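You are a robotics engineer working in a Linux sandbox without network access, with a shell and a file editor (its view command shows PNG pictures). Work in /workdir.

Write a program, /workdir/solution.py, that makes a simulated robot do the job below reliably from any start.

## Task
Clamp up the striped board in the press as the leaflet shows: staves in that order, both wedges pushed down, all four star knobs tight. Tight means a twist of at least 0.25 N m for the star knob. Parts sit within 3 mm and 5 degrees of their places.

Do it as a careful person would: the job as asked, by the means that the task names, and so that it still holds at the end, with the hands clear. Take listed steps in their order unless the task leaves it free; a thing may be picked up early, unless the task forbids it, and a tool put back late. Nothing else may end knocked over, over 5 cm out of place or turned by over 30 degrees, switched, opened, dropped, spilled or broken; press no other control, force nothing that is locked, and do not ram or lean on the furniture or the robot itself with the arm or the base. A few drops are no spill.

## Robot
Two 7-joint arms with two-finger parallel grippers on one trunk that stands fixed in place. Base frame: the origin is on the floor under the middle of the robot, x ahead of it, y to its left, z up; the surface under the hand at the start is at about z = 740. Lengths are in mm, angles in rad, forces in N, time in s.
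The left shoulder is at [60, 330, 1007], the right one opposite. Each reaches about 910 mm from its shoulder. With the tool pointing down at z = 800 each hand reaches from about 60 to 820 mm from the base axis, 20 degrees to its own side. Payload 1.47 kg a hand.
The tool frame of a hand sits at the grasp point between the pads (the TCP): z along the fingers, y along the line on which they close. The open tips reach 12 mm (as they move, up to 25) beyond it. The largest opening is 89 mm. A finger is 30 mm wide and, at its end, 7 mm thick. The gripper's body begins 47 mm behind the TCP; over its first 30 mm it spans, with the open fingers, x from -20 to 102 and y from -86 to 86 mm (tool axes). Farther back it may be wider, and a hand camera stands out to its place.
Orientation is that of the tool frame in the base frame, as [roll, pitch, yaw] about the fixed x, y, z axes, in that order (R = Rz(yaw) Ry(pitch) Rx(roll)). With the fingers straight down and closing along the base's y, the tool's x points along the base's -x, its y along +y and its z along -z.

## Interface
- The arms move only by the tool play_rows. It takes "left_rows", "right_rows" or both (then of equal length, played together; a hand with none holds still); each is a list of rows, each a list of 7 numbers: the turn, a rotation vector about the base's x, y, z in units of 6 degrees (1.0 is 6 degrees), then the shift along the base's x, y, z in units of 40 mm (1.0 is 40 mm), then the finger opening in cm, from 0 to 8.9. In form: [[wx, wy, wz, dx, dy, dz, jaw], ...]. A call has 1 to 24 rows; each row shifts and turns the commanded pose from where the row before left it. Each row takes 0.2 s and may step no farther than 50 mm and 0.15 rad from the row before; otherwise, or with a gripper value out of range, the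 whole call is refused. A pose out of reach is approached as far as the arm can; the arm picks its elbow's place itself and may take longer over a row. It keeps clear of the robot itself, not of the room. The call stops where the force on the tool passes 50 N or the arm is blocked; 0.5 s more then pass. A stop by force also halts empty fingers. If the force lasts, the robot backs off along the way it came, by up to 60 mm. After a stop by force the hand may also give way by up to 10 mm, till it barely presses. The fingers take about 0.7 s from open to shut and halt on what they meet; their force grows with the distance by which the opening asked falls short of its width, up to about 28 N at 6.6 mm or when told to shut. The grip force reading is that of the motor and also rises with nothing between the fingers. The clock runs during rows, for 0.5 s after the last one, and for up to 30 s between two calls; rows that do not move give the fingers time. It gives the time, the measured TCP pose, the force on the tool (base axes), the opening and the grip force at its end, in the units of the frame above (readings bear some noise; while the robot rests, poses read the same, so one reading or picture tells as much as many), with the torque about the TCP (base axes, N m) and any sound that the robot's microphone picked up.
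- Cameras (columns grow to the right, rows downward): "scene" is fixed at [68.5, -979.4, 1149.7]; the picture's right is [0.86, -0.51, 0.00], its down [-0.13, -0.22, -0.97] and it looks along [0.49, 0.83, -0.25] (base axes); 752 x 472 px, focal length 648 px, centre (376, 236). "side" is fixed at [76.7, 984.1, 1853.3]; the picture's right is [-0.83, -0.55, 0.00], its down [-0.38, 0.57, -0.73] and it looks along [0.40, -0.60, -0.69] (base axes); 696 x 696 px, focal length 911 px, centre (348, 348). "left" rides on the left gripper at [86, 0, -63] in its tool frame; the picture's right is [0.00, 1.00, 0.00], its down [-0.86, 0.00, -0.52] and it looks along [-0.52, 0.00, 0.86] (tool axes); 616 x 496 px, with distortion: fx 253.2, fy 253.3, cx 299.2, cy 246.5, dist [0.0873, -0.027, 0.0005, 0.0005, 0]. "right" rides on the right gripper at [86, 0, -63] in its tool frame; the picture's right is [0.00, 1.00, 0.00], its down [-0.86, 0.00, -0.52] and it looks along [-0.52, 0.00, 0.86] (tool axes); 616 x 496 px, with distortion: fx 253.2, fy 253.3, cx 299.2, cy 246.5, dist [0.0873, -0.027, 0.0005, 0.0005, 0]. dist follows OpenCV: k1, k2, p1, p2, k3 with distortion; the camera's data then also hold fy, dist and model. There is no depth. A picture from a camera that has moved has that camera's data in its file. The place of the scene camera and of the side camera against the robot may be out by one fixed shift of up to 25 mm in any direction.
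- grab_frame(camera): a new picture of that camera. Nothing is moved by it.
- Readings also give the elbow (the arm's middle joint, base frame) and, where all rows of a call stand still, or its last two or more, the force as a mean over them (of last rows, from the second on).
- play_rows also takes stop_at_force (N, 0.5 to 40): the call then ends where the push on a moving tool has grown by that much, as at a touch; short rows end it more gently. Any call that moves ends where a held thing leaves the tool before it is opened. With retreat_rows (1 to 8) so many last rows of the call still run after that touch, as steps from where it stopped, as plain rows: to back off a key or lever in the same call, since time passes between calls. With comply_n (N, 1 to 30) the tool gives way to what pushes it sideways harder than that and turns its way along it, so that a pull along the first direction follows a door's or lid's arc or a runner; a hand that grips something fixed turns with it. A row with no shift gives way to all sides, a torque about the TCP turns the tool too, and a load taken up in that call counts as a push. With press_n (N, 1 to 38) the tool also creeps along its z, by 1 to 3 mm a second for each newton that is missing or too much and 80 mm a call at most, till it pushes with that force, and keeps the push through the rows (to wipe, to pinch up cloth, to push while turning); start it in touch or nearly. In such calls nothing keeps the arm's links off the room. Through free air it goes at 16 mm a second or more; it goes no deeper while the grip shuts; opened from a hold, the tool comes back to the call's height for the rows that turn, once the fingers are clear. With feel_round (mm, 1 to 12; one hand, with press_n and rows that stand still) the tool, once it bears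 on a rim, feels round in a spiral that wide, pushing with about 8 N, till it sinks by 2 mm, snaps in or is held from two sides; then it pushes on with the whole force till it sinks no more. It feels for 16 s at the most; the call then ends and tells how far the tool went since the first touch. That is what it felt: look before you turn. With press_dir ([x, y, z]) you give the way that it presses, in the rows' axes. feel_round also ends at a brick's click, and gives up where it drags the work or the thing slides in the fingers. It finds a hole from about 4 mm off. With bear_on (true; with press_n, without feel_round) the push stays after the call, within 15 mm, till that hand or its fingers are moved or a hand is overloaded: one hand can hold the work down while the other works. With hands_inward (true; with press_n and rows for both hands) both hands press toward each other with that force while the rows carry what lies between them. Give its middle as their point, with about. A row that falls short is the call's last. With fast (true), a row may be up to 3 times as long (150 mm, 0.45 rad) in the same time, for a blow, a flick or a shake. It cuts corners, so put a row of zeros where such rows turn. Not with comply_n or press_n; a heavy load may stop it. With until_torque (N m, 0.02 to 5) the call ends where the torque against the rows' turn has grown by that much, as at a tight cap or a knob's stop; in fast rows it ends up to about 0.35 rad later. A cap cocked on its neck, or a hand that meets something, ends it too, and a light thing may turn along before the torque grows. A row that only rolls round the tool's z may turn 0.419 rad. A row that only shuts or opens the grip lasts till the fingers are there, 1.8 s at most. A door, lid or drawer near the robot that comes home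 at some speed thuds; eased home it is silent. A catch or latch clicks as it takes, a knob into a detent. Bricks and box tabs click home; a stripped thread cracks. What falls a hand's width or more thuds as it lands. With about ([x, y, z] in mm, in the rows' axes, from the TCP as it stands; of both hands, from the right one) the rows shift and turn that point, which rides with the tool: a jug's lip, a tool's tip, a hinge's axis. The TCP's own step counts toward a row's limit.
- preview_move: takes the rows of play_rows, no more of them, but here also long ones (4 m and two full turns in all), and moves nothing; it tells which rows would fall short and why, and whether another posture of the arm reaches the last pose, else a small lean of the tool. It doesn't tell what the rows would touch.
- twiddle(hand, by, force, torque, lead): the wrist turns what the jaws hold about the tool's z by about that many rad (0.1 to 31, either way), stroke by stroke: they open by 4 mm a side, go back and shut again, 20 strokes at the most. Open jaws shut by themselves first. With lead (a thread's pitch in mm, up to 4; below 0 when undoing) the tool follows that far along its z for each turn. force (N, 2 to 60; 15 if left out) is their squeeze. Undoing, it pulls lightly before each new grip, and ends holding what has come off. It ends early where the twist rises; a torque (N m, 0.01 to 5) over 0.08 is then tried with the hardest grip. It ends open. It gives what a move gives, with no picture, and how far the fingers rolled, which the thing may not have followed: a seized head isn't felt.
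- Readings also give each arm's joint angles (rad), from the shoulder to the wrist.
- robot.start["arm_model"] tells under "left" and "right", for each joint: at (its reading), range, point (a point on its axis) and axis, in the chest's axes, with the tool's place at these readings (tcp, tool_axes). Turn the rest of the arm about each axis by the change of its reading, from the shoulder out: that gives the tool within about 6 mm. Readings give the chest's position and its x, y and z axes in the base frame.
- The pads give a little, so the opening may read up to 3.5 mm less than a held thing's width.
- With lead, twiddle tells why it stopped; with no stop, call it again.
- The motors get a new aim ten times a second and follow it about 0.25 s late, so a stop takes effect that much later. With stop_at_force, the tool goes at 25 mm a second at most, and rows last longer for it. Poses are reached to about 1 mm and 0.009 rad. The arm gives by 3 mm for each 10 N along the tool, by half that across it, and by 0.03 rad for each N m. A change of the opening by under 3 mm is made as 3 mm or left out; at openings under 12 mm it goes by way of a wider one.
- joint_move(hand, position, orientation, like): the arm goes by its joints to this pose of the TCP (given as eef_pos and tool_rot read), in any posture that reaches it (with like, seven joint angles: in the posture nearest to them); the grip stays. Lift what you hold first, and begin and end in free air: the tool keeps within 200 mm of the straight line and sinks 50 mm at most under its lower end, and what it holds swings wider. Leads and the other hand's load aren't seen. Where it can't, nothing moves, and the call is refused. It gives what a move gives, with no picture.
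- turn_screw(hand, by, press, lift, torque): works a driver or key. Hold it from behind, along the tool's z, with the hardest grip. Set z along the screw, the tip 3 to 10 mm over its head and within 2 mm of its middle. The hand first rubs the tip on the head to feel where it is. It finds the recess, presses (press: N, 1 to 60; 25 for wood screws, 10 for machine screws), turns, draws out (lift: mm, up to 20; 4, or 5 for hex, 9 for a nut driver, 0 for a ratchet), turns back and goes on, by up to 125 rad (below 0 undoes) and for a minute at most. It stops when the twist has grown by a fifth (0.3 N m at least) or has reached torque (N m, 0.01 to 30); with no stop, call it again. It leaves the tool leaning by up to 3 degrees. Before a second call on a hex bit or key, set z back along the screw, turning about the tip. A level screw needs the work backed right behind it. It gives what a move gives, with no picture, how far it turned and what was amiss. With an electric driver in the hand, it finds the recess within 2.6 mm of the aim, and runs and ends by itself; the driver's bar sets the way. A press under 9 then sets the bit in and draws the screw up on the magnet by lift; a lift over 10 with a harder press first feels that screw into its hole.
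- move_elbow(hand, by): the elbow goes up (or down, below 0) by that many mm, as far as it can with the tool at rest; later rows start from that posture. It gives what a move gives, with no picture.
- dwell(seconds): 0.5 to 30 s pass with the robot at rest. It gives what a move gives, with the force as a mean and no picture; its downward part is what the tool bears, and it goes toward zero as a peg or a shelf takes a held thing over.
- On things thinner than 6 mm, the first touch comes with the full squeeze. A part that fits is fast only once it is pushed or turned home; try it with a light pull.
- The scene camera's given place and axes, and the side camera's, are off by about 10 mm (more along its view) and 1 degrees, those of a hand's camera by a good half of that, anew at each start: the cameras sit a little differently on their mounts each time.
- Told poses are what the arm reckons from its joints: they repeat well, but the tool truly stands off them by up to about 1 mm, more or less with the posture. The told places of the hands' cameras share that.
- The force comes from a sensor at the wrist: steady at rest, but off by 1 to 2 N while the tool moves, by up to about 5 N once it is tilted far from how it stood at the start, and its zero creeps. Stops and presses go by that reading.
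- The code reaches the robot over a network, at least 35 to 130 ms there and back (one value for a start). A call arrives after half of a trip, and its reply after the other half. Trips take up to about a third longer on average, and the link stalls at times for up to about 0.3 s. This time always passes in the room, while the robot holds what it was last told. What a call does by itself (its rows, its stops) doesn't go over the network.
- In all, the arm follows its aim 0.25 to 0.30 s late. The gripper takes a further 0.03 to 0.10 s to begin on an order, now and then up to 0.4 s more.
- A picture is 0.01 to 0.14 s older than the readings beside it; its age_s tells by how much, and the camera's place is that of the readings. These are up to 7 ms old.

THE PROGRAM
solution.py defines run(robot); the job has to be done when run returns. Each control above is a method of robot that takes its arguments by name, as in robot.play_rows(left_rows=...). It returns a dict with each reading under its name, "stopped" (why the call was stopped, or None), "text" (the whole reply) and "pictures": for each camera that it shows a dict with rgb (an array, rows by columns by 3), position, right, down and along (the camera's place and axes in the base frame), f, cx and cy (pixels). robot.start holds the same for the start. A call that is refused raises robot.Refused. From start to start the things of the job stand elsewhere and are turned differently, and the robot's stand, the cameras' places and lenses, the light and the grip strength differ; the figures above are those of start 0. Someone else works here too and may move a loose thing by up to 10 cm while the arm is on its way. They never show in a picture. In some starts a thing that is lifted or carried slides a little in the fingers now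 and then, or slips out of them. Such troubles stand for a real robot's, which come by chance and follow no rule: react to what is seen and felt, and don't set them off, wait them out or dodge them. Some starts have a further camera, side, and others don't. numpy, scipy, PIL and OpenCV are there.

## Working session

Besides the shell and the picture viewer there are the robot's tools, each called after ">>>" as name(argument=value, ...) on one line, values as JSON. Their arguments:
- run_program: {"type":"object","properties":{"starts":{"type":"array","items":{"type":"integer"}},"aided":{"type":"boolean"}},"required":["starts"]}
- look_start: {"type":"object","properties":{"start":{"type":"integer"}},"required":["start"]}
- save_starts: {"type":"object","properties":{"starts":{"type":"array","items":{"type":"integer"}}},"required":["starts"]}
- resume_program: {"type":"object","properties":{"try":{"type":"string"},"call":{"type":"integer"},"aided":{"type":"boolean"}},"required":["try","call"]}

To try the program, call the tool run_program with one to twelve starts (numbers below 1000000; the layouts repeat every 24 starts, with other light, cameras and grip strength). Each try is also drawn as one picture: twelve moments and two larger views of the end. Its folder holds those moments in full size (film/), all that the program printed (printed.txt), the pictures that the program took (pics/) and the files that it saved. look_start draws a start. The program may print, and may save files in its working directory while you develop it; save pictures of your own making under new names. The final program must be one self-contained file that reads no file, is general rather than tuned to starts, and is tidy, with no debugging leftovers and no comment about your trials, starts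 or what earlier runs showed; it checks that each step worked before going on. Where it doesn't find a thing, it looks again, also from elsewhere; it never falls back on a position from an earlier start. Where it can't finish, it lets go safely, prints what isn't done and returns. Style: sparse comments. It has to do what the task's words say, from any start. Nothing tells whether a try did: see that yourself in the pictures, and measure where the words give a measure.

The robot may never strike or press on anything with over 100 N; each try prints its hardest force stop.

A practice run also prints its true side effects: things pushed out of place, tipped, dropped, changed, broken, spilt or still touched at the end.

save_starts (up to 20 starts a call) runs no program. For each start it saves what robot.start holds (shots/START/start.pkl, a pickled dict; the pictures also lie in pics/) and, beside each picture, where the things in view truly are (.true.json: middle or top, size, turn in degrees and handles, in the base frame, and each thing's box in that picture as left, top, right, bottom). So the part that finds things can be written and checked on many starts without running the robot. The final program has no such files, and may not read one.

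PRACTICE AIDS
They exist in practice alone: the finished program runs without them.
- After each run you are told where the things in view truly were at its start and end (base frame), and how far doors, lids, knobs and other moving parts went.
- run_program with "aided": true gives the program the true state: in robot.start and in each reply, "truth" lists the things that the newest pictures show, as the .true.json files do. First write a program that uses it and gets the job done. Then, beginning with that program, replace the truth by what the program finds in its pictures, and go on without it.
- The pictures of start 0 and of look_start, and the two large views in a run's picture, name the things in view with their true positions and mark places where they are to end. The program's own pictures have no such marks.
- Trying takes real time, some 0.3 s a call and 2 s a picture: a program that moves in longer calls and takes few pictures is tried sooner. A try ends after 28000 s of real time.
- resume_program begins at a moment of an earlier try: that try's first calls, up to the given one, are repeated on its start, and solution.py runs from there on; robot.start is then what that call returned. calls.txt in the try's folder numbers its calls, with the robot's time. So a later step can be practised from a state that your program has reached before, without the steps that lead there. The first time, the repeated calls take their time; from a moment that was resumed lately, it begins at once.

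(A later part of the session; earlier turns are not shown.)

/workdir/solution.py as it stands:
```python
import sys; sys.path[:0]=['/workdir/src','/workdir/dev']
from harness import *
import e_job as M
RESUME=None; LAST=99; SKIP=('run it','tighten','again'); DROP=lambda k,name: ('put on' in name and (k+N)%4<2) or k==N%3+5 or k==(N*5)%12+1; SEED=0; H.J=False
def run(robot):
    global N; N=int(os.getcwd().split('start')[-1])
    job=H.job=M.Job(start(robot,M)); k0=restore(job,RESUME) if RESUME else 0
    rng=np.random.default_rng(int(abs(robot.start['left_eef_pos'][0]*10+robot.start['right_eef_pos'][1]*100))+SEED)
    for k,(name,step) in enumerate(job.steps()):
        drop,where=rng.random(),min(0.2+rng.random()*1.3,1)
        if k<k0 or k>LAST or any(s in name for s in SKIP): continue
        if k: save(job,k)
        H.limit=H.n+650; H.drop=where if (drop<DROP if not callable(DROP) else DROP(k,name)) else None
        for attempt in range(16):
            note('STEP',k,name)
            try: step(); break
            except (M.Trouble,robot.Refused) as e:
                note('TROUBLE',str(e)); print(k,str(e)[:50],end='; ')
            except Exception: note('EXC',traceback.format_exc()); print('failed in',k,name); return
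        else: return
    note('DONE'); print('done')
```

```bash
cd /workdir; ls; ls tmp; wc src/*; cat src/c_arm.py
```

```text
__pycache__
build.py
dev
lg.sh
mont.py
pics
runs
shots
sm.sh
solution.py
src
start0
t1.py
t_tri.py
tmp
tools_a.py
tools_b.py
010_start16.png
010_start5.png
a.jpg
a.png
a.txt
a1.png
a2.png
a3.png
b.png
b.txt
b1.png
b2.png
b3.png
bed.jpg
c1.txt
c2.txt
cal.jpg
d_plan_e29.py
h_a.txt
h_b.txt
l.txt
last_dev_wrapper.py
left.png
loc_a.txt
loc_b.txt
m.png
m2.png
plan.txt
plan_a.txt
plan_b.txt
plan_c.txt
plan_d.txt
plans0.png
plans1.png
r.txt
scene0.png
scene1.png
scene2.png
scene3.png
side.png
solution_v1.py
solution_v2.py
solution_v3.py
solution_v4.py
solution_v5.py
src_bak1
src_bak2
src_bak3
src_bak4
src_bak5
src_bak6
src_bak7
src_bak8
src_bak9
sv_a0.txt
sv_a1.txt
sv_b0.txt
sv_b1.txt
sv_c0.txt
sv_c1.txt
wedge.txt
wedge2.txt
z.png
      0       0       0 src/__pycache__
    285    1678   11545 src/a_geo.py
    561    4156   30360 src/b_vis.py
    155     787    6802 src/c_arm.py
    255    1913   14305 src/d_plan.py
    767    4658   39695 src/e_job.py
   2023   13192  102707 total
from b_vis import *
# ---------------------------------------------------------------- arms

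DOWN = np.diag([1.0, -1, -1, 1])


class Trouble(Exception):
    """A step did not go as it should."""


def tool_pose(x, y, z, yaw=0.0, tilt=0.0):
    """Fingers down, camera towards yaw; a tilt points the fingers that way too and raises the camera."""
    return flat(x, y, z, yaw) @ turned(0, -tilt, 0) @ DOWN


def yaw_and_swing(T):
    """Splits tool poses into a yaw and a turn about a level axis that leans the tool."""
    z = T[..., :3, 2]
    lean = np.arccos(np.clip(-z[..., 2], -1, 1)) / np.maximum(np.hypot(z[..., 0], z[..., 1]), 1e-9)
    yaw = np.arctan2(T[..., 1, 0] + T[..., 0, 1], T[..., 0, 0] - T[..., 1, 1])
    return yaw, np.stack([z[..., 1] * lean, -z[..., 0] * lean], -1)


class Arm:
    STRETCH, TWIST = 640, rad(138)  # limits: wrist from the shoulder, yaw from the arm's bearing

    def __init__(self, robot, side, readings):
        self.robot, self.side, self.readings, self.eye = robot, side, readings, Eye()
        self.sign = 1 if side == "left" else -1
        self.shoulder = np.array(robot.start["chest position"]) + robot.start["arm_model"][side]["point"][0]
        self.opening, self.bias = 89.0, np.zeros(3)
        self.sync()

    def read(self, name):
        return np.array(self.readings[f"{self.side}_{name}"], float)

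    @property
    def pose(self):
        return frame(Rotation.from_euler("xyz", self.read("tool_rot")).as_matrix(), self.read("eef_pos") + self.bias)

    @property
    def target(self):
        return self.pose_at(self.aim)

    @property
    def gap(self):
        return float(self.read("finger_gap"))

    def bearing(self, T):
        return heading(T[..., :3, 3] - self.shoulder)

    def twist(self, T):
        return wrap(yaw_and_swing(T)[0] - self.bearing(T))

    def stretch(self, T):
        offset, z = T[..., :3, 3] - self.shoulder, T[..., :3, 2]
        along = (offset * z).sum(-1)
        return np.hypot(along - 246.8, norm(offset - along[..., None] * z, axis=-1) - 76)

    def reaches(self, T):
        near = norm((T[..., :3, 3] - 246.8 * T[..., :3, 2] - self.shoulder)[..., :2], axis=-1)
        near = near < 235 + 150 * ramp(T[..., 2, 2], -0.75, -0.35)
        outward = abs(wrap(heading(T[..., :3, 2]) - self.bearing(T))) < 1
        upright = T[..., 2, 2] < np.where(outward, -0.24, -0.75)
        return (self.stretch(T) < self.STRETCH) & (abs(self.twist(T)) < self.TWIST) & ~near & upright

    def within_reach(self, T):
        """The pose, drawn in towards the shoulder as far as it has to be."""
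        T = T.copy()
        while self.stretch(T) > self.STRETCH + 2 and norm(T[:2, 3] - self.shoulder[:2]) > 300:
            T[:2, 3] -= 0.004 * (T[:2, 3] - self.shoulder[:2])
        return T

    def coordinates(self, T, twist=0.0):
        """Position, yaw and swing; the yaw is unwound to suit the wrist joint."""
        yaw, swing = yaw_and_swing(T)
        middle = self.bearing(T) + twist
        return np.r_[T[:3, 3], middle + wrap(yaw - middle), swing]

    @staticmethod
    def pose_at(q):
        return frame(rotv((q[4], q[5], 0)), q[:3]) @ flat(0, 0, 0, q[3]) @ DOWN

    def sync(self):
        self.aim = self.coordinates(self.pose, self.sign * self.read("joint angles")[6])

    def steps(self, start, poses, stride=40, turn=0.13):
        """Coordinates from start on through the poses."""
        path = [start]
        for T in poses:
            a, b = path[-1], self.coordinates(T)
            n = int(np.ceil(max(norm((b - a)[:3]) / stride, norm((b - a)[3:]) / turn, 1e-3)))
            path += [a + (b - a) * k / n for k in range(1, n + 1)]
        return path

    def go(self, *poses, opening=None, stride=40, turn=0.13, pause=0, **options):
        """Moves through the poses. Returns why it was stopped, or None."""
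        self.opening = self.opening if opening is None else float(np.clip(opening, 0, 89))
        path = self.steps(self.aim, poses, stride, turn)
        path += [path[-1]] * pause
        turns = [self.pose_at(q)[:3, :3] for q in path]
        rows = [[*logv(R1 @ R0.T) / rad(6), *(q1 - q0)[:3] / 40, self.opening / 10]
                for q0, q1, R0, R1 in zip(path, path[1:], turns, turns[1:])]
        for i in range(0, len(rows), 24):
            self.readings.update(self.robot.play_rows(**{f"{self.side}_rows": rows[i:i + 24]}, **options))
            if self.readings["stopped"]:
                break
        self.aim = path[-1]
        shift, turn = difference(self.pose, self.target)
        if self.readings["stopped"] or shift > 5 or turn > 0.04:
            self.sync()
        return self.readings["stopped"]

    def settle(self, T):
        """Goes to a pose and corrects the aim for where the arm really stands."""
        for gain in (0.8, 0.6, 0.5, 0):
            if self.go(T, stride=12):
                raise Trouble("the hand was stopped on its way")
            miss = self.coordinates(self.pose) - self.aim
            if norm(miss[:2]) < 0.55 and abs(miss[2]) < 0.9 and abs(miss[3]) < 0.005:
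                break
            self.aim = self.aim + gain * miss
        note("settle", miss[:3], miss[3:] * 100)

    def rise(self, height):
        return self.go(self.within_reach(raised(self.target, height)), stride=18)

    def touch(self, shift, force, stride=1.0):
        """Moves by a shift until something stops the hand. Returns whether it did."""
        return bool(self.go(frame(p=shift) @ self.target, stride=stride, stop_at_force=force))

    def lift_elbow(self):
        """The elbow drifts sideways as the arm works, and would run a shoulder joint to its end."""
        wrist = (self.pose[:3, 3] - 246.8 * self.pose[:3, 2] - self.shoulder)[:2]
        elbow = (self.read("elbow") - self.shoulder)[:2]
        if abs(wrist[0] * elbow[1] - wrist[1] * elbow[0]) > 65 * norm(wrist):
            self.readings.update(self.robot.move_elbow(hand=self.side, by=300))
            self.sync()

    def tangled(self):
        """Leaning the hand far can flip the wrist or the shoulder over, which spoils the arm's reach."""
        return abs(self.read("joint angles")[[2, 4]]).max() > 1.7

    def untangle(self, T):
        usual = [-self.sign * self.bearing(T), 0.1, 0, 1.9, 0, 1.2, self.sign * self.twist(T)]
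        self.readings.update(self.robot.joint_move(hand=self.side, position=(T[:3, 3] - self.bias).tolist(), like=list(map(float, usual)),
                                                   orientation=Rotation.from_matrix(T[:3, :3]).as_euler("xyz").tolist()))
        self.sync()

    def grip(self, opening):
        self.go(opening=opening, pause=1)

    def look(self):
        self.go(pause=1)
        return View(self.robot.grab_frame(camera=self.side)["pictures"][self.side], self.eye, self.pose, self.gap)wc: src/__pycache__: Is a directory
```

```bash
cd /workdir; cp tmp/solution_v5.py solution.py; cat src/e_job.py | head -420
```

```text
from d_plan import *
# ---------------------------------------------------------------- the job

class Job:
    def __init__(self, robot):
        self.readings, self.troubles = dict(robot.start), (Trouble, robot.Refused)
        self.left, self.right = self.arms = [Arm(robot, side, self.readings) for side in ("left", "right")]
        self.things, self.press, self.table = [], None, None
        self.lost = []  # things that are no longer where they were last known
        self.active, self.held, self.hold, self.width, self.origin = None, None, None, 0.0, None
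        self.knobs = {}
        self.packed = 0.0  # width of the staves that lie against the fence

    def others(self, *things):
        return [thing for thing in self.things if thing not in things and thing is not self.held]

    def spare(self, kind):
        return [thing for thing in self.things if thing.kind is kind and thing.loose]

    def missing(self, kind):
        return STOCK.get(kind, 1) - sum(thing.kind is kind for thing in self.things)

    def lose(self, thing):
        self.things.remove(thing)
        self.lost.append(thing)

    def on_press(self, thing):
        return (footprint(thing.kind, thing.pose) & footprint(PRESS, self.press.pose)).sum() > 20

    # ------------------------------------------------------------ moving

    def use(self, arm):
        if self.active not in (None, arm):
            self.park(self.active)
        self.active = arm

    def park(self, arm):
        home = tool_pose(410, arm.shoulder[1] + 280 * arm.sign, TABLE + 260, 0.6 * arm.sign)
        self.cross(arm, home, None if self.held else 89)
        if arm.tangled():
            arm.untangle(home)
            self.check_hold(arm)

    def travel(self, arm, goal, opening=None):
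        if arm.tangled() and not self.held:
            self.park(arm)
        self.cross(arm, goal, opening)
        if difference(arm.pose, goal)[0] > 5:
            self.move(arm, goal)
        if np.greater(difference(arm.pose, goal), (8, 0.06)).any():
            self.park(arm)
            raise Trouble("the hand fell short")

    def cross(self, arm, goal, opening):
        """Goes up, across and down to the goal, as low as is clear."""
        start, others = arm.target, self.others()
        hands = [hand_shape(gap) for gap in {arm.gap, arm.gap if opening is None else opening}]
        lowest = max(start[2, 3], goal[2, 3])
        for z, draw_in in [(z, d) for z in np.arange(lowest, max(lowest, TABLE + 300) + 1, 14) for d in (0, 0.15, 0.3)]:
            a, b = (arm.within_reach(raised(T, z - T[2, 3])) for T in (start, goal))
            inner = [frame(T[:3, :3], T[:3, 3] + draw_in * (arm.shoulder - T[:3, 3]) * (1, 1, 0)) for T in (a, b)]
            via = [a, *inner, b] if draw_in else [a, b]
            path = np.array([arm.pose_at(q) for q in arm.steps(arm.coordinates(a), via[1:], 15, 0.1)])
            room = min(clearance(path, hand, others).min() for hand in hands)
            if self.held:
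                room = min(room, clearance(path @ inv(self.hold), self.held.kind.shape, others).min())
            if room > 12:
                break
        else:
            raise Trouble("no clear way for the hand")
        note("travel", arm.side, z, draw_in, goal)
        if z - start[2, 3] > 5 and start[2, 3] < TABLE + 130:
            self.move(arm, via.pop(0), stride=30)
        arm.lift_elbow()
        self.move(arm, *via, goal, opening=opening)

    def move(self, arm, *poses, **options):
        stopped = arm.go(*poses, **options)
        self.check_hold(arm)
        if stopped:
            raise Trouble(f"the hand was stopped: {stopped}")

    def check_hold(self, arm):
        if self.held:
            self.held.pose = arm.pose @ inv(self.hold)
            if arm.gap < self.width - 5:
                thing, self.held = self.held, None
                self.lose(thing)
                raise Trouble(f"the {thing.kind.name} slipped out")

    # ------------------------------------------------------------ looking

    def look_from(self, arm, x, y, height, yaw=0, tilt=30):
        self.use(arm)
        self.travel(arm, arm.within_reach(tool_pose(x, y, TABLE + height, rad(yaw), rad(tilt))), 89)
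        return arm.look()

    def overview(self, arm):
        stands = [(400, 420, 15), (720, 440, 30), (590, 130, 30)] if arm is self.left else [(400, -350, 15), (720, -330, 30), (450, 0, 20)]
        return [self.look_from(arm, x, y, 250, 0, tilt) for x, y, tilt in stands]

    def sight_press(self, arm):
        """Looks over the table and calibrates the arm's camera on the press. Returns the views and the press's pose."""
        views, near = self.overview(arm), self.press and self.press.pose
        press = find_press(views, near)
        for x, y in ((620, 250), (620, -150), (480, 100)):
            if press is None:
                views.append(self.look_from(arm, x, y, 270))
                press = find_press(views, near)
        if press is None:
            self.arms.reverse()  # the other camera may see it better
            raise Trouble("the press was not found")
        x, y, _ = apply(press, (-120, 0, 0))
        views += [self.look_from(arm, x, y + 15 * (arm.sign - 1), 160, yaw, 15) for yaw in (-80, 80)]
        seen = {view: pose for view in views[2:] if (pose := fit_press(close_by(press), [view])) is not None}
        press, support = calibrate(list(seen), list(seen.values())) if len(seen) > 1 else (None, 0)
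        note("press", press, support, inv(CAMERA) @ arm.eye.mount)
        if support < 0.7:
            arm.eye = Eye()
            raise Trouble("the press was not seen well enough")
        self.press = Thing(PRESS, press)
        return views, press

    def survey(self):
        """Finds the press and the parts, and makes both arms agree on where the press is."""
        sightings = [self.sight_press(arm) for arm in self.arms]
        pose, views = mean_on_table([press for _, press in sightings]), []
        for arm, (own, press) in zip(self.arms, sightings):
            bias = apply(pose, (-90, 0, 0)) - apply(press, (-90, 0, 0))
            arm.bias, arm.aim[:3] = arm.bias + bias, arm.aim[:3] + bias
            for view in own:
                view.tool = frame(p=bias) @ view.tool
                view.refresh()
            views += own
        self.press = Thing(PRESS, pose)
        self.things, self.table = [self.press], find_table(views, pose)
        leaflet = find_leaflet(views, pose)
        if leaflet is not None:
            self.things.append(Thing(LEAFLET, leaflet))
        self.find_missing(views)

    def open_area(self, without=None):
        """The part of the grid where the table is free."""
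        area = self.table.copy()
        for thing in self.others(without):
            area &= ~footprint(thing.kind, thing.pose)
        return area

    def find_missing(self, views):
        for kind in (HOLDER, *STOCK):
            if self.missing(kind):
                self.things += find_parts(kind, views, self.open_area(), self.others(), self.missing(kind))

    def update(self, view, near):
        """Measures the loose things near a point anew, and looks for those that are no longer where they were."""
        gone = []
        for thing in self.others():
            if thing.loose and norm((thing.at - near)[:2]) < 90 + thing.kind.half[0] and showing([view], thing.at):
                merit, pose = judge_on_table(thing.kind, [thing.pose], [view], self.others(thing))
                note("update", thing.kind.name, merit, pose, pose[:3, 3] - thing.at)
                if merit > thing.kind.sure:
                    thing.pose = pose
                else:
                    gone.append(thing)
        for thing in gone:
            self.lose(thing)
        self.find_missing([view])
        note("view", view, self)

    def look_round(self, kind, near):
        """Looks from three sides for a thing that may lie any way about a pose."""
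        point = near[:3, 3]
        arm = min(self.arms,
                  key=lambda arm: np.interp(norm((point - arm.shoulder)[:2]), (160, 360, 560, 1560), (600, 0, 0, 1000)) - 120 * (arm is self.active))
        bearing = heading(point - arm.shoulder)
        x, y, _ = apply(flat(*arm.shoulder, bearing), (max(norm((point - arm.shoulder)[:2]) - 40, 340), 0, 0))
        yaws = sorted((-70, 0, 70), reverse=bool(arm.twist(arm.target) > 0))
        views = [self.look_from(arm, x, y, 170, np.degrees(bearing) + yaw, 15) for yaw in yaws]
        merit, pose = locate(kind, views, self.others(), self.table, near, 200)
        note("located", kind.name, merit, pose)
        if merit > max(kind.sure, 0.55):
            self.things.append(Thing(kind, pose))
        self.find_missing(views)
        note("view", views[-1], self)

    def recover(self):
        """Looks for the lost things where they were last known."""
        while self.lost:
            thing = self.lost[-1]
            if thing.kind in STOCK and self.missing(thing.kind):
                note("dropped", thing.kind.name, thing.pose)
                self.look_round(thing.kind, thing.pose)
            self.lost.pop()

    def search(self, kind):
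        """Looks over the whole table until a spare thing of the kind is known."""
        views = []
        for arm in sorted(self.arms, key=lambda arm: arm is not self.active):
            views += self.overview(arm)
            self.find_missing(views)
            if self.spare(kind):
                return
        points = [np.array((x, y, TABLE)) for x in (420, 760) for y in (-380, -80, 220, 520)]
        hints = [locate(kind, showing(views, p), self.others(), self.table, frame(p=p), 190) for p in points if showing(views, p)]
        for merit, pose in sorted(hints, key=lambda hint: -hint[0])[:3]:
            if merit > 0.3 and not self.spare(kind):
                self.look_round(kind, pose)
        if not self.spare(kind):
            raise Trouble(f"no {kind.name} was found")

    # ------------------------------------------------------------ choosing

    def spots(self, thing, rest=None):
        """Free places on the table to set a thing down, upright unless a rest is given; the handiest first."""
        kind, spots = thing.kind, []
        rest = kind.rests[0] if rest is None else rest
        room = cv2.distanceTransform(self.open_area(thing).astype(np.uint8), cv2.DIST_L2, 5) * CELL
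        half, tilted = abs(rest[:3, :3]) @ kind.half, rest[2, 2] < 0.9
        along = np.linspace(-1, 1, 9)[:, None] * (half - min(half[:2])) * (1, 1, 0)
        yaws = rad(np.arange(0, 360, 15) if tilted else np.arange(0, 1 if kind is KNOB else 180 if kind.long else 360, 30))
        for x, y, yaw in product(range(340, 700, 30), range(-420, 540, 30), yaws):
            i, j, _ = ((apply(flat(x, y, 0, yaw), along) - (GRID_X[0, 0], GRID_Y[0, 0], 0)) / CELL).astype(int).T
            margin = room[i, j].min() - min(half[:2])
            if margin > 20:
                cost = np.hypot(x - 450, y - self.press.at[1] / 2) / 100 + max(55 - margin, 0) / 8
                spots.append((flat(x, y, 0, yaw) @ rest, cost + abs(wrap(yaw)) * (kind is WEDGE and not tilted)))
        return sorted(spots, key=lambda spot: spot[1])

    def direct(self, thing, goals, others):
        plans = [Picks(arm, thing, others).plan(goals) for arm in self.arms]
        for plan in filter(None, plans):
            plan.cost += 0.8 * (plan.arm is not self.active)
        return cheapest(plans)

    def by_way_of_table(self, thing, spots, goals=None, rough=False):
        """A plan that sets the thing down on a spot, from where it can be taken straight to one of the goals."""
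        others, plans = self.others(thing), []
        picks = [p for p in (Picks(arm, thing, others, rough) for arm in self.arms) if len(p.costs)]
        for spot in spots if picks else ():
            plan = cheapest(p.plan([spot]) for p in picks)
            onward = plan and (self.direct(Thing(thing.kind, spot[0]), goals, others) if goals else plan)
            if onward:
                plan.cost, plan.final = plan.cost + onward.cost + 6, False
                plans.append(plan)
                if len(plans) == 5:
                    break
        return cheapest(plans)

    def choose(self, things, goals):
        plans = [plan for plan in (self.direct(thing, goals, self.others(thing)) for thing in things) if plan]
        if min([plan.cost for plan in plans], default=np.inf) > 9.5:
            plans += filter(None, (self.by_way_of_table(thing, self.spots(thing)[:80], goals) for thing in things))
        return min(plans, key=lambda plan: plan.cost - plan.thing.at[0] / 120, default=None)

    def righting(self, thing):
        """A plan that sets a toppled thing down a quarter turn nearer to upright."""
        if thing.toppled == 1:
            return self.by_way_of_table(thing, self.spots(thing))
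        return self.by_way_of_table(thing, self.spots(thing, thing.kind.rests[1]), self.spots(thing)[:100])

    def spots_as_it_lies(self, thing):
        return self.spots(thing, thing.kind.on_table(flat(0, 0, 0, -heading(thing.pose[:3, 0]))[:3, :3] @ thing.pose[:3, :3]))[:300]

    def lifting_out(self, thing):
        """A plan that takes a thing however it can be taken, and sets it down as it is on a free spot."""
        spots = self.spots_as_it_lies(thing)
        to_be_righted = thing.toppled == 1 and self.by_way_of_table(thing, spots[:60], self.spots(thing)[:100], rough=True)
        return to_be_righted or self.by_way_of_table(thing, spots, rough=True)

    # ------------------------------------------------------------ handling

    def stand_off(self, arm, tool):
        """Where the camera has a good look at what the tool is about to touch."""
        return arm.within_reach(raised(tool, 62) @ flat(0, 0, -35))

    def aside(self, arm, wedge, tool):
        """Only from one side does it show which way a wedge faces."""
        across = wedge.pose[:3, 1] * (1, 1, 0)
        return self.stand_off(arm, frame(p=110 * across * np.sign((arm.shoulder - wedge.at) @ across)) @ tool)

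    def still_there(self, arm, thing, tool):
        """Has a close look before the tool goes to a thing. Returns how far it lies off, or None if it was moved."""
        self.use(arm)
        before, stands = thing.pose, [self.stand_off(arm, tool)]
        if thing.kind is WEDGE and not thing.toppled:
            stands.insert(0, self.aside(arm, thing, tool))
        for stand in stands:
            self.travel(arm, stand, 89)
            self.update(arm.look(), thing.at)
            shift, turn = difference(before, thing.pose)
            if thing not in self.things or shift > 8 or (turn > 0.3 and thing.kind is not KNOB):
                return None
        return frame(p=thing.at - before[:3, 3]) if thing.kind is KNOB else thing.pose @ inv(before)

    def take(self, kind, goals):
        """Picks up a thing of the kind so that it can be set on one of the goals. Returns the arm."""
        if self.held:  # an attempt went wrong, so the hold is not to be trusted
            thing = self.held
            self.put_aside()
            self.lose(thing)
        for n in range(14):
            self.recover()
            if not self.spare(kind):
                self.search(kind)
            astray = [thing for thing in self.things if thing.loose and thing.kind in STOCK and (thing.toppled or self.on_press(thing))]
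            things = astray[:1] or self.spare(kind)
            if n and astray and things[0].kind is kind and not things[0].toppled:
                raise Trouble(f"the {kind.name} still lies on the press")  # it may turn out to lie in its place
            plan = self.righting(things[0]) if things[0].toppled else things[0].kind is kind and self.choose(things, goals)
            if astray or kind is WEDGE:
                plan = plan or cheapest(map(self.lifting_out, things))
            if not plan:
                self.make_room(things)
            elif self.pick(plan):
                if plan.final:
                    return plan.arm
                self.set_down(plan.arm, plan.goals)
                if plan.rough or (plan.thing.toppled and plan.thing.kind is KNOB):
                    self.lose(plan.thing)
        raise Trouble(f"no {kind.name} could be picked up")

    def descend(self, arm, tool, height=30):
        """Brings empty fingers down to a pose, feeling their way."""
        arm.settle(raised(tool, height))
        if arm.go(tool, stride=5, stop_at_force=6):
            arm.rise(60)
            raise Trouble("the fingers met something on their way down")

    def pick(self, plan):
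        """Returns whether the thing was taken; it is not if a close look calls for a new plan."""
        arm, thing, tool = plan.arm, plan.thing, plan.tool
        note("plan", arm.side, thing.kind.name, plan.final, plan.cost, thing.pose, plan.tool, plan.opening, plan.goals[0][0])
        offset = self.still_there(arm, thing, tool)
        if offset is None:
            return False
        tool = offset @ tool
        if clearance([tool], hand_shape(plan.opening), self.others(thing))[0] < 0.8 or arm.stretch(tool) > arm.STRETCH + 3:
            return False
        arm.go(arm.within_reach(raised(tool, 50)), opening=plan.opening)
        try:
            self.descend(arm, tool, 34)
            arm.grip(0)
            note("gap", arm.gap, plan.width)
            least, most = plan.width + np.array((-plan.width + 9, 8) if plan.rough else (-4 - 8 * (thing.kind is WEDGE), 2.5))
            if not least < arm.gap < most:
                arm.grip(max(plan.opening, arm.gap + 6))
                arm.rise(60)
                raise Trouble(f"the fingers did not close on the {thing.kind.name}")
        except Trouble:
            self.lose(thing)
            raise
        slip = inv(tool) @ arm.pose
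        slip = nudge((slip[0, 3], 0, slip[2, 3], 0, 100 * logv(slip[:3, :3])[1], 0))
        self.held, self.hold, self.width, self.origin = thing, inv(thing.pose) @ tool @ slip, arm.gap, thing.pose
        self.move(arm, arm.within_reach(raised(arm.target, 30)), stride=10)
        return True

    def room_plans(self, things):
        """For things that cannot be picked up as they lie: the best drag, or else a plan to move a neighbour."""
        ways = [way for thing in things for way in drags(self.arms, thing, self.others(thing), self.table)]
        way = min(ways, key=lambda way: way[0], default=None)
        if way is None or way[0] > 30:
            apart = {other: min(spacing(thing, other) for thing in things) for other in self.others(*things) if other.loose}
            for other in sorted(apart, key=apart.get):
                if apart[other] < (60 if other.kind is KNOB else 120) and other.kind is not HOLDER and not other.toppled:
                    plan = self.direct(other, self.spots(other)[:40], self.others(other))
                    if plan:
                        return None, plan
        return way, None

    def make_room(self, things):
        way, plan = self.room_plans(things)
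        if way:
            self.drag(*way[1:])
        elif not plan:
            self.lose(things[0])
            raise Trouble(f"the {things[0].kind.name} cannot be reached")
        elif self.pick(plan):
            self.set_down(plan.arm, plan.goals)

    def drag(self, arm, thing, start, opening, shift):
        """Shut fingers press on the thing's top; open ones go down behind it."""
        note("drag", arm.side, thing.kind.name, thing.pose, start, opening, shift)
        offset = self.still_there(arm, thing, start)
        if offset is not None:
            start = offset @ start
            arm.go(arm.within_reach(raised(start, 50)), opening=opening)
            arm.settle(raised(start, 30 if opening else 18))
            if arm.go(raised(start, 0 if opening else -9), stride=2.5, stop_at_force=4) and not opening:
                arm.go(raised(arm.target, -3))
            arm.touch(shift * (1 + opening / 10 / norm(shift)), 12, 5)
            thing.pose = frame(p=(arm.pose - start)[:3, 3] * (1, 1, 0) - shift * opening / 10 / norm(shift)) @ thing.pose
            arm.rise(50)

    def measure_hold(self, view):
        """Sees how the held thing sits in the fingers."""
        kind, axes = self.held.kind, view.tool[:3, :3]
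        pose = view.tool @ inv(self.hold)
        guesses = [pose @ flat(0, 0, 0, yaw) for yaw in rad(np.array((0, 15, 30, 45)))] if kind is KNOB else [pose]
        level = pose[:3, :3] if kind is KNOB else flat(0, 0, 0, heading(axes[:, 1]) - pi / 2)[:3, :3]
        steady = judge(kind, guesses, [view], [], sigma=(2, 2, 0, 0, 0, 20) if kind is KNOB else (2, 0.5, 0, 0, 0, 0.5),
                       axes=level, reaches=(7, 5, 3, 2))
        slid = judge(kind, guesses, [view], [], sigma=(4, 0.5, 4, 0.5, 8, 0.5), axes=axes, reaches=(14, 10, 7, 5, 3, 2))
        merit, fitted = slid if slid[0] > steady[0] + (0.17 if kind in (WEDGE, KNOB) else 0.03) else steady
        note("hold", steady[0], inv(pose) @ steady[1], slid[0], inv(pose) @ slid[1], "slid" if fitted is slid[1] else "")
        if merit > 0.4:
            self.held.pose, self.hold = fitted, inv(fitted) @ view.tool

    def way_to_put(self, goals):
        return best_put(self.active, self.held.kind, self.hold[None], np.array([self.width]), np.zeros(1), goals, self.others())

    def line_up(self, arm, goals, height):
        """Holds the thing a little above a goal and measures it against the press. Returns its pose at the goal."""
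        for _ in range(4):
            best = self.way_to_put(goals)
            if best is None:
                raise Trouble(f"the {self.held.kind.name} cannot be set in its place as it is held")
            goal = best[2]
            hover = arm.within_reach(raised(goal @ self.hold, height))
            self.travel(arm, hover)
```

```bash
cd /workdir; sed -n 420,767p src/e_job.py
```

```text
            self.travel(arm, hover)
            view = arm.look()
            before = self.hold
            self.measure_hold(view)
            press, support, amount = refit(PRESS, self.press.pose, [view], self.others(self.press) + [self.held],
                                           sigma=(1, 1, 0, 0, 0, 0.4), reaches=(6, 4, 3, 2))
            note("local press", support, amount, inv(self.press.pose) @ press)
            note("view", view, self)
            if self.held.kind is KNOB:
                goal = goal @ flat(0, 0, 0, heading((before @ inv(self.hold))[:3, 0]))
            shift, turn = difference(raised(goal @ self.hold, height), hover)
            if shift < 8 and turn < 0.06:
                near = norm((goal[:3, 3] - apply(press, (-90, 0, 0)))[:2]) < 160
                return press @ inv(self.press.pose) @ goal if near and support > 0.4 and amount > 30 else goal
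        raise Trouble(f"the {self.held.kind.name} keeps sliding in the fingers")

    def lower(self, arm, pose, start, force, stride=2.0):
        """Lowers the held thing from a height above the pose onto it. Returns how far above it it stopped."""
        tool = pose @ self.hold
        arm.settle(raised(tool, start))
        self.check_hold(arm)
        arm.go(tool, stride=stride, stop_at_force=force)
        self.check_hold(arm)
        note("lower", arm.pose[:3, 3] - tool[:3, 3])
        return arm.pose[2, 3] - tool[2, 3]

    def release(self, arm, pose, play=5, height=35):
        arm.grip(self.width + play)
        self.held.pose, self.held = pose, None
        arm.rise(height)

    def set_down(self, arm, spots):
        """Sets the held thing on a spot or, if none suits its hold, back where it was."""
        spots = spots + [(self.origin, 50)]
        pose = self.line_up(arm, [(raised(pose, rise), cost + rise) for pose, cost in spots for rise in (0, 3, 8)], 60)
        pose[2, 3] = min((spot for spot, _ in spots), key=lambda spot: difference(spot, pose)[0])[2, 3]
        self.move(arm, raised(pose @ self.hold, 30))
        self.lower(arm, raised(pose, -2), 26, 3, stride=2.5)
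        self.release(arm, pose, 18, 50)

    def put_aside(self):
        spots = self.spots(self.held)[:80]
        self.set_down(self.active, spots if self.way_to_put(spots) else self.spots_as_it_lies(self.held))

    # ------------------------------------------------------------ steps

    def in_press(self, x, y, z, yaw=0.0):
        return self.press.pose @ flat(x, y, z, yaw)

    def off_place(self, thing, place):
        """How a thing lies against its place: shifts along the press's axes, and the turn."""
        return (thing.at - place[:3, 3]) @ self.press.pose[:3, :3], thing.kind.apart(thing.pose, place)[1]

    def found_at(self, kind, place, low, high, turn):
        """A spare thing that already lies about a place, within bounds along the press's axes, or None."""
        if not self.held:
            self.recover()
            for thing in self.spare(kind):
                shift, angle = self.off_place(thing, place)
                if (low < shift).all() and (shift < high).all() and angle < turn:
                    return thing

    def in_place(self, kind, place, low, high, turn):
        """Whether a spare thing already lies in a place; it then counts as set."""
        thing = self.found_at(kind, place, low, high, turn)
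        if thing:
            thing.pose, thing.loose = place, False
        return bool(thing)

    def confirm(self, thing, place, most=3.5, wrong=()):
        """Looks whether a thing sits in its place, and not in one of the wrong poses."""
        view, others = self.active.look(), self.others(thing)
        there, _ = judge(thing.kind, [place], [view], others, sigma=(0.3, 0.3, 0, 0, 0, 0.2), reaches=(4, 3, 2))
        merit, thing.pose = judge(thing.kind, [place, *wrong], [view], others, sigma=(3, 3, 3, 3, 3, 3))
        shift, turn = self.off_place(thing, place)
        shift[2] = max(shift[2], 0)  # nothing can lie below its place
        note("confirm", thing.kind.name, there, merit, shift, turn)
        note("view", view, self)
        if there < max(merit - 0.08, 0.5) and (merit < 0.45 or norm(shift) > most or turn > 0.08):
            self.lose(thing)
            raise Trouble(f"the {thing.kind.name} is not in its place")
        thing.pose, thing.loose = place, False

    def lay_stave(self, kind):
        width = 2 * kind.half[1]
        place = self.in_press(-self.packed - width / 2, 0, BED + 11, pi / 2)
        if not self.in_place(kind, place, (-2, -3, -3), (3, 3, 3), 0.04):
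            short = max(125 - self.packed - width, 19)  # from this far off it still lies between the rails
            stave = self.found_at(kind, place, (-short, -5, -3.5), (4, 5, 3.5), 0.2) or self.bring_stave(kind, place)
            self.push_home(stave, place)
            self.confirm(stave, place)
        self.packed += width

    def bring_stave(self, kind, place):
        """Sets a stave on the bed, far enough short of its place to leave room for the fingers."""
        gaps = [gap for gap in (11, 13, 18, 28, 40, 55, 70, 85) if self.packed + gap + 2 * kind.half[1] < 159.5]
        goals = [(frame(p=-gap * self.press.pose[:3, 0]) @ place, gap / 40) for gap in gaps]
        arm = self.take(kind, goals)
        stave, pose = self.held, self.line_up(arm, goals, 36)
        for side in (0, 1.8, -1.8, 3.6, -3.6):
            if self.lower(arm, pose @ flat(side, 0, 0), 26 if side == 0 else 16, 3) < 6:
                self.release(arm, pose, 3.5)
                return stave
        arm.rise(25)
        raise Trouble("the stave came down on something")

    def push_home(self, stave, place):
        """Pushes a stave along the bed until it lies against the fence or the stave before it."""
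        half, others = stave.kind.half[1], self.others(stave)
        x0, x1 = (apply(inv(self.press.pose), T[:3, 3])[0] - half - 45 * abs(T[:3, 0] @ self.press.pose[:3, 0]) for T in (stave.pose, place))
        choices = []
        for arm in self.arms:
            for opening, opening_cost in ((60, 0), (0, 1.5)):
                for tilt in TILTS[:7]:
                    tip = finger_reach(opening)
                    front, low = tip * np.sin(tilt) + 15 * np.cos(tilt), tip * np.cos(tilt) + 15 * np.sin(tilt)
                    start, end = (self.press.pose @ tool_pose(x - front, 0, BED + 3.5 + low, 0, tilt) for x in (x0 - 5, x1))
                    cost = strain(arm, end) + crowding([start], opening, others)[0] + 6 * tilt + opening_cost + 4 * (arm is not self.active)
                    choices.append((cost, arm, opening, start, end))
        cost, arm, opening, start, end = min(choices, key=lambda choice: choice[0])
        if not np.isfinite(cost):
            raise Trouble("the stave cannot be pushed home")
        self.use(arm)
        self.travel(arm, raised(start, 34), opening)
        self.descend(arm, start)
        ahead = self.press.pose[:3, 0]
        if not arm.go(frame(p=-4 * ahead) @ end, stride=5, stop_at_force=8):
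            arm.touch(9 * ahead, 7)
        note("pushed", (end[:3, 3] - arm.pose[:3, 3]) @ ahead, arm.read("contact_force"))
        arm.go(frame(p=-4 * ahead) @ arm.pose)
        arm.rise(60)

    def set_wedge(self, slot):
        place = self.in_press(-self.packed - 16, slot, BED + 25)
        if self.in_place(WEDGE, place, (-4, -3, -3), (3, 3, 10), 0.1):
            return
        arm = self.take(WEDGE, [(place, 0)])
        wedge, (ahead, across, up) = self.held, self.press.pose[:3, :3].T
        pose = self.line_up(arm, [(place, 0)], 36)
        # Between the slots there is room to feel for the last stave with the wedge's foot.
        self.move(arm, pose @ flat(-9, -slot, 36) @ self.hold)
        if arm.touch(-22 * up, 4, 4) or not arm.touch(20 * ahead, 4):
            arm.rise(25)
            raise Trouble("the wedge did not find the last stave")
        pose = pose @ flat((arm.pose @ inv(self.hold) - pose)[:3, 3] @ ahead, 0, 0)
        note("felt", inv(place) @ pose)
        self.move(arm, pose @ flat(-3, -slot, 32) @ self.hold, pose @ flat(-2, 0, 30) @ self.hold, stride=15)
        for side in (0, 1.2, -1.2, 2.4, -2.4):
            if self.lower(arm, pose @ flat(-1.5, side, 12), 15, 4, stride=1.5) < 3.5:
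                break
            arm.rise(6)
        else:
            raise Trouble("the wedge did not go into its slot")
        arm.go(pose @ flat(0, side, -2) @ self.hold, stride=1.5, stop_at_force=8)
        note("wedge", arm.pose[:3, 3] - (pose @ self.hold)[:3, 3])
        self.release(arm, place, 12, 55)
        self.travel(arm, self.aside(arm, wedge, place @ tool_pose(0, 0, 28)), 89)
        backwards = place @ flat(5, 0, 1, pi) @ turned(0, 0.2, 0)
        self.confirm(wedge, place, 6, [backwards])

    def press_down(self, wedge):
        choices = []
        for arm in self.arms:
            for tilt in TILTS[:5]:
                tool = wedge.pose @ fingertip((3 * (tilt == 0), 0, 25), 0, tilt)
                choices.append((strain(arm, tool) + 30 * tilt + 2 * (arm is not self.active), arm, tool))
        _, arm, tool = min(choices, key=lambda choice: choice[0])
        self.use(arm)
        self.travel(arm, raised(tool, 25), 0)
        arm.settle(raised(tool, 22))
        arm.go(raised(tool, -6), stride=2.5, stop_at_force=3)
        note("touch", arm.pose[2, 3] - tool[2, 3], arm.read("contact_force"))
        zero = arm.read("contact_force")[2]
        pressed = arm.go(raised(tool, -24), stride=1.1, stop_at_force=30) or arm.read("contact_force")[2] - zero > 18
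        height = arm.pose[2, 3] - tool[2, 3]
        note("pressed", height, arm.read("contact_force"))
        arm.sync()
        arm.rise(30)
        if not pressed or height > 5:
            raise Trouble("the wedge is not down")

    def press_wedges(self, rounds):
        for wedge in [thing for thing in self.things if thing.kind is WEDGE] * rounds:
            self.press_down(wedge)

    def lay_bar(self, y):
        place = self.in_press(BAR_X, y, BED + 33)
        if self.in_place(BAR, place, (-3, -3, -3), (3, 3, 3), 0.09):
            return
        arm = self.take(BAR, [(place, 0)])
        bar, pose = self.held, self.line_up(arm, [(place, 0)], 50)
        for dx, dy in AROUND:
            if self.lower(arm, frame(p=(dx, dy, 0)) @ pose, 43, 4) < 7:
                break
            arm.go(raised(pose @ self.hold, 45), stride=5)
        else:
            raise Trouble("the bar did not go over the studs")
        self.release(arm, place, 12, 60)
        self.confirm(bar, place)

    def start_knob(self, stud):
        place = self.in_press(*stud, THREAD_TOP)
        knob = self.found_at(KNOB, place, (-2.5, -2.5, -10), (2.5, 2.5, 3), 0.2)
        if not knob:
            goals = [(self.in_press(*stud, STUD_TOP + 11), 0)]
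            arm = self.take(KNOB, goals)
            knob, pose = self.held, self.line_up(arm, goals, 14)
            for dx, dy in AROUND:
                if self.lower(arm, frame(p=(dx, dy, -10)) @ pose, 15, 4, stride=1.2) < 6:
                    break
            else:
                raise Trouble("the knob did not go onto its stud")
            note("started", inv(self.press.pose) @ knob.pose)
            self.release(arm, place, 12, 45)
            self.knob_height(knob)
        knob.pose = self.in_press(*stud, np.clip(knob.at[2] - TABLE, THREAD_SEAT, THREAD_TOP))
        knob.loose, self.knobs[stud] = False, knob

    def knob_height(self, knob):
        """Looks how high a knob sits on its stud."""
        view = self.active.look()
        guesses = [knob.pose @ flat(0, 0, 0, yaw) for yaw in rad(np.array((0, 15, 30, 45)))]
        merit, pose = judge(KNOB, guesses, [view], self.others(knob), sigma=(0.4, 0.4, 5, 0, 0, 20))
        note("knob", merit, inv(self.press.pose) @ pose, knob.at[2] - TABLE)
        note("view", view, self)
        if merit < 0.4:
            self.lose(knob)
            raise Trouble("the knob is not on its stud")
        return pose[2, 3] - TABLE

    def arc(self, knob):
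        """The longest clockwise stroke round a knob: the arm, its first tool pose and the angle."""
        yaws, best = rad(np.arange(175, -176, -5)), (-np.inf,)
        for arm in self.arms:
            base = flat(*knob.at, arm.bearing(knob.pose))
            for tilt in TILTS[:8]:
                hold = grasp(KNOB, np.array([0, 0, 1.0]), np.array([0, -1.0, 0]), tilt, 14 + 6 * np.sin(tilt))
                tools = np.array([base @ flat(0, 0, 0, yaw) @ hold for yaw in yaws])
                ok = arm.reaches(tools) & (clearance(tools, hand_shape(46), self.others(knob)) > 1.5)
                for a, b in np.flatnonzero(np.diff(np.r_[0, ok, 0])).reshape(-1, 2):
                    worth = np.log(b - a) - 1.5 * tilt + 0.2 * (arm is self.active)
                    best = max(best, (worth, arm, tools[a], yaws[a] - yaws[b - 1]), key=lambda choice: choice[0])
        if best[0] < 1:
            raise Trouble("there is no room to turn the knob")
        return best[1:]

    def stroke(self, arm, knob, span, torque):
        """Grips a knob and turns it by the span, or until it takes the torque. Returns the angle and the torque."""
        zero, start, yaw = arm.read("wrist_torque")[2], arm.target, arm.aim[3]
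        arm.grip(0)
        if not 30 < arm.gap < 42:
            arm.grip(50)
            raise Trouble("the fingers did not close on the knob")
        angles = np.linspace(0, span, int(span / 0.27) + 2)[1:]
        path = [raised(swung(start, knob.at, -angle), -PITCH * angle / 2 / pi) for angle in angles]
        free = knob.at[2] - TABLE - PITCH * span / 2 / pi > THREAD_SEAT + 0.5
        stopped = arm.go(*path, turn=0.3 if free else 0.1, fast=bool(free), until_torque=0.6 * torque + 0.1 * free)
        twist = arm.read("wrist_torque")[2] - zero
        for _ in range(20 if stopped else 0):
            if twist > torque or yaw - arm.aim[3] > span:
                break
            arm.go(swung(arm.target, knob.at, -0.035))
            twist = arm.read("wrist_torque")[2] - zero
        angle = yaw - arm.aim[3]
        arm.grip(50)
        return angle, twist

    def screw(self, stud, torque, height=THREAD_SEAT - 4):
        """Turns a knob clockwise until it takes the torque or is down to the height."""
        if self.knobs[stud] not in self.things:
            self.start_knob(stud)
        knob = self.knobs[stud]
        arm, tool, span = self.arc(knob)
        note("arc", arm.side, span, tool)
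        self.use(arm)
        self.travel(arm, raised(tool, 40), 50)
        self.descend(arm, tool)
        while True:
            left = (knob.at[2] - TABLE - height) / PITCH * 2 * pi
            angle, twist = self.stroke(arm, knob, min(span, max(left, 0.3)), torque)
            tool, knob.pose = (raised(T, -PITCH * angle / 2 / pi) for T in (tool, knob.pose))
            note("stroke", angle, twist, knob.at[2] - TABLE)
            if twist > torque or left - angle < 0.3:
                break
            arm.go(*[swung(tool, knob.at, -a) for a in np.linspace(angle, 0, int(angle / 0.38) + 2)[1:]], turn=0.42, fast=True)
            arm.sync()
            arm.go(tool)
        arm.rise(45)
        if twist < torque or knob.at[2] - TABLE > THREAD_SEAT + 1.5:  # else it took the torque where its thread ends
            seen = self.knob_height(knob)
            if seen > THREAD_TOP - 2 or (twist < torque and height < THREAD_SEAT):
                knob.pose[2, 3] = TABLE + np.clip(seen - 1, THREAD_SEAT, THREAD_TOP)
                raise Trouble("the knob did not go down its thread")
        knob.pose[2, 3] = TABLE + max(height, THREAD_SEAT)

    def steps(self):
        yield "find the press and the parts", self.survey
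        for n, name in enumerate(ORDER):
            yield f"lay stave {n + 1} ({name})", partial(self.lay_stave, STAVES[name])
        for slot in SLOTS:
            yield "set a wedge", partial(self.set_wedge, slot)
        yield "push the wedges down", partial(self.press_wedges, 2)
        for y in BAR_Y:
            yield "lay a bar", partial(self.lay_bar, y)
        for y in BAR_Y:
            # One knob alone would lever the bar up, so both come down before either is tightened.
            back, front = ((x, y) for x in STUD_X)
            yield "put on a front knob", partial(self.start_knob, front)
            yield "run it down", partial(self.screw, front, SNUG, THREAD_SEAT + 1.1)
            yield "put on a back knob", partial(self.start_knob, back)
            yield "run it down", partial(self.screw, back, SNUG)
            yield "tighten the front knob", partial(self.screw, front, TIGHT)
            yield "tighten the back knob", partial(self.screw, back, TIGHT)
            yield "push the wedges down again", partial(self.press_wedges, 1)  # clamping works them up a little
        yield "clear the hands", lambda: self.park(self.active)

    def let_go(self):
        """Sets down whatever is held and takes the hand away."""
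        arm = self.active
        if self.held:
            with suppress(*self.troubles):
                self.put_aside()
        with suppress(*self.troubles):
            if self.held:
                arm.touch((0, 0, TABLE - self.held.at[2]), 3, 5)
                self.release(arm, self.held.pose, 12, 60)
            if arm:
                self.park(arm)

    def attempt(self, name, step):
        for _ in range(16):
            try:
                step()
                return True
            except self.troubles as trouble:
                print(f"{name}: {trouble}")
        return False


def run(robot):
    job = Job(robot)
    steps = list(job.steps())
    for n, (name, step) in enumerate(steps):
        if not job.attempt(name, step):
            job.let_go()
            print("Not done:", "; ".join(name for name, _ in steps[n:]))
            return
    print("The board is clamped up.")
```

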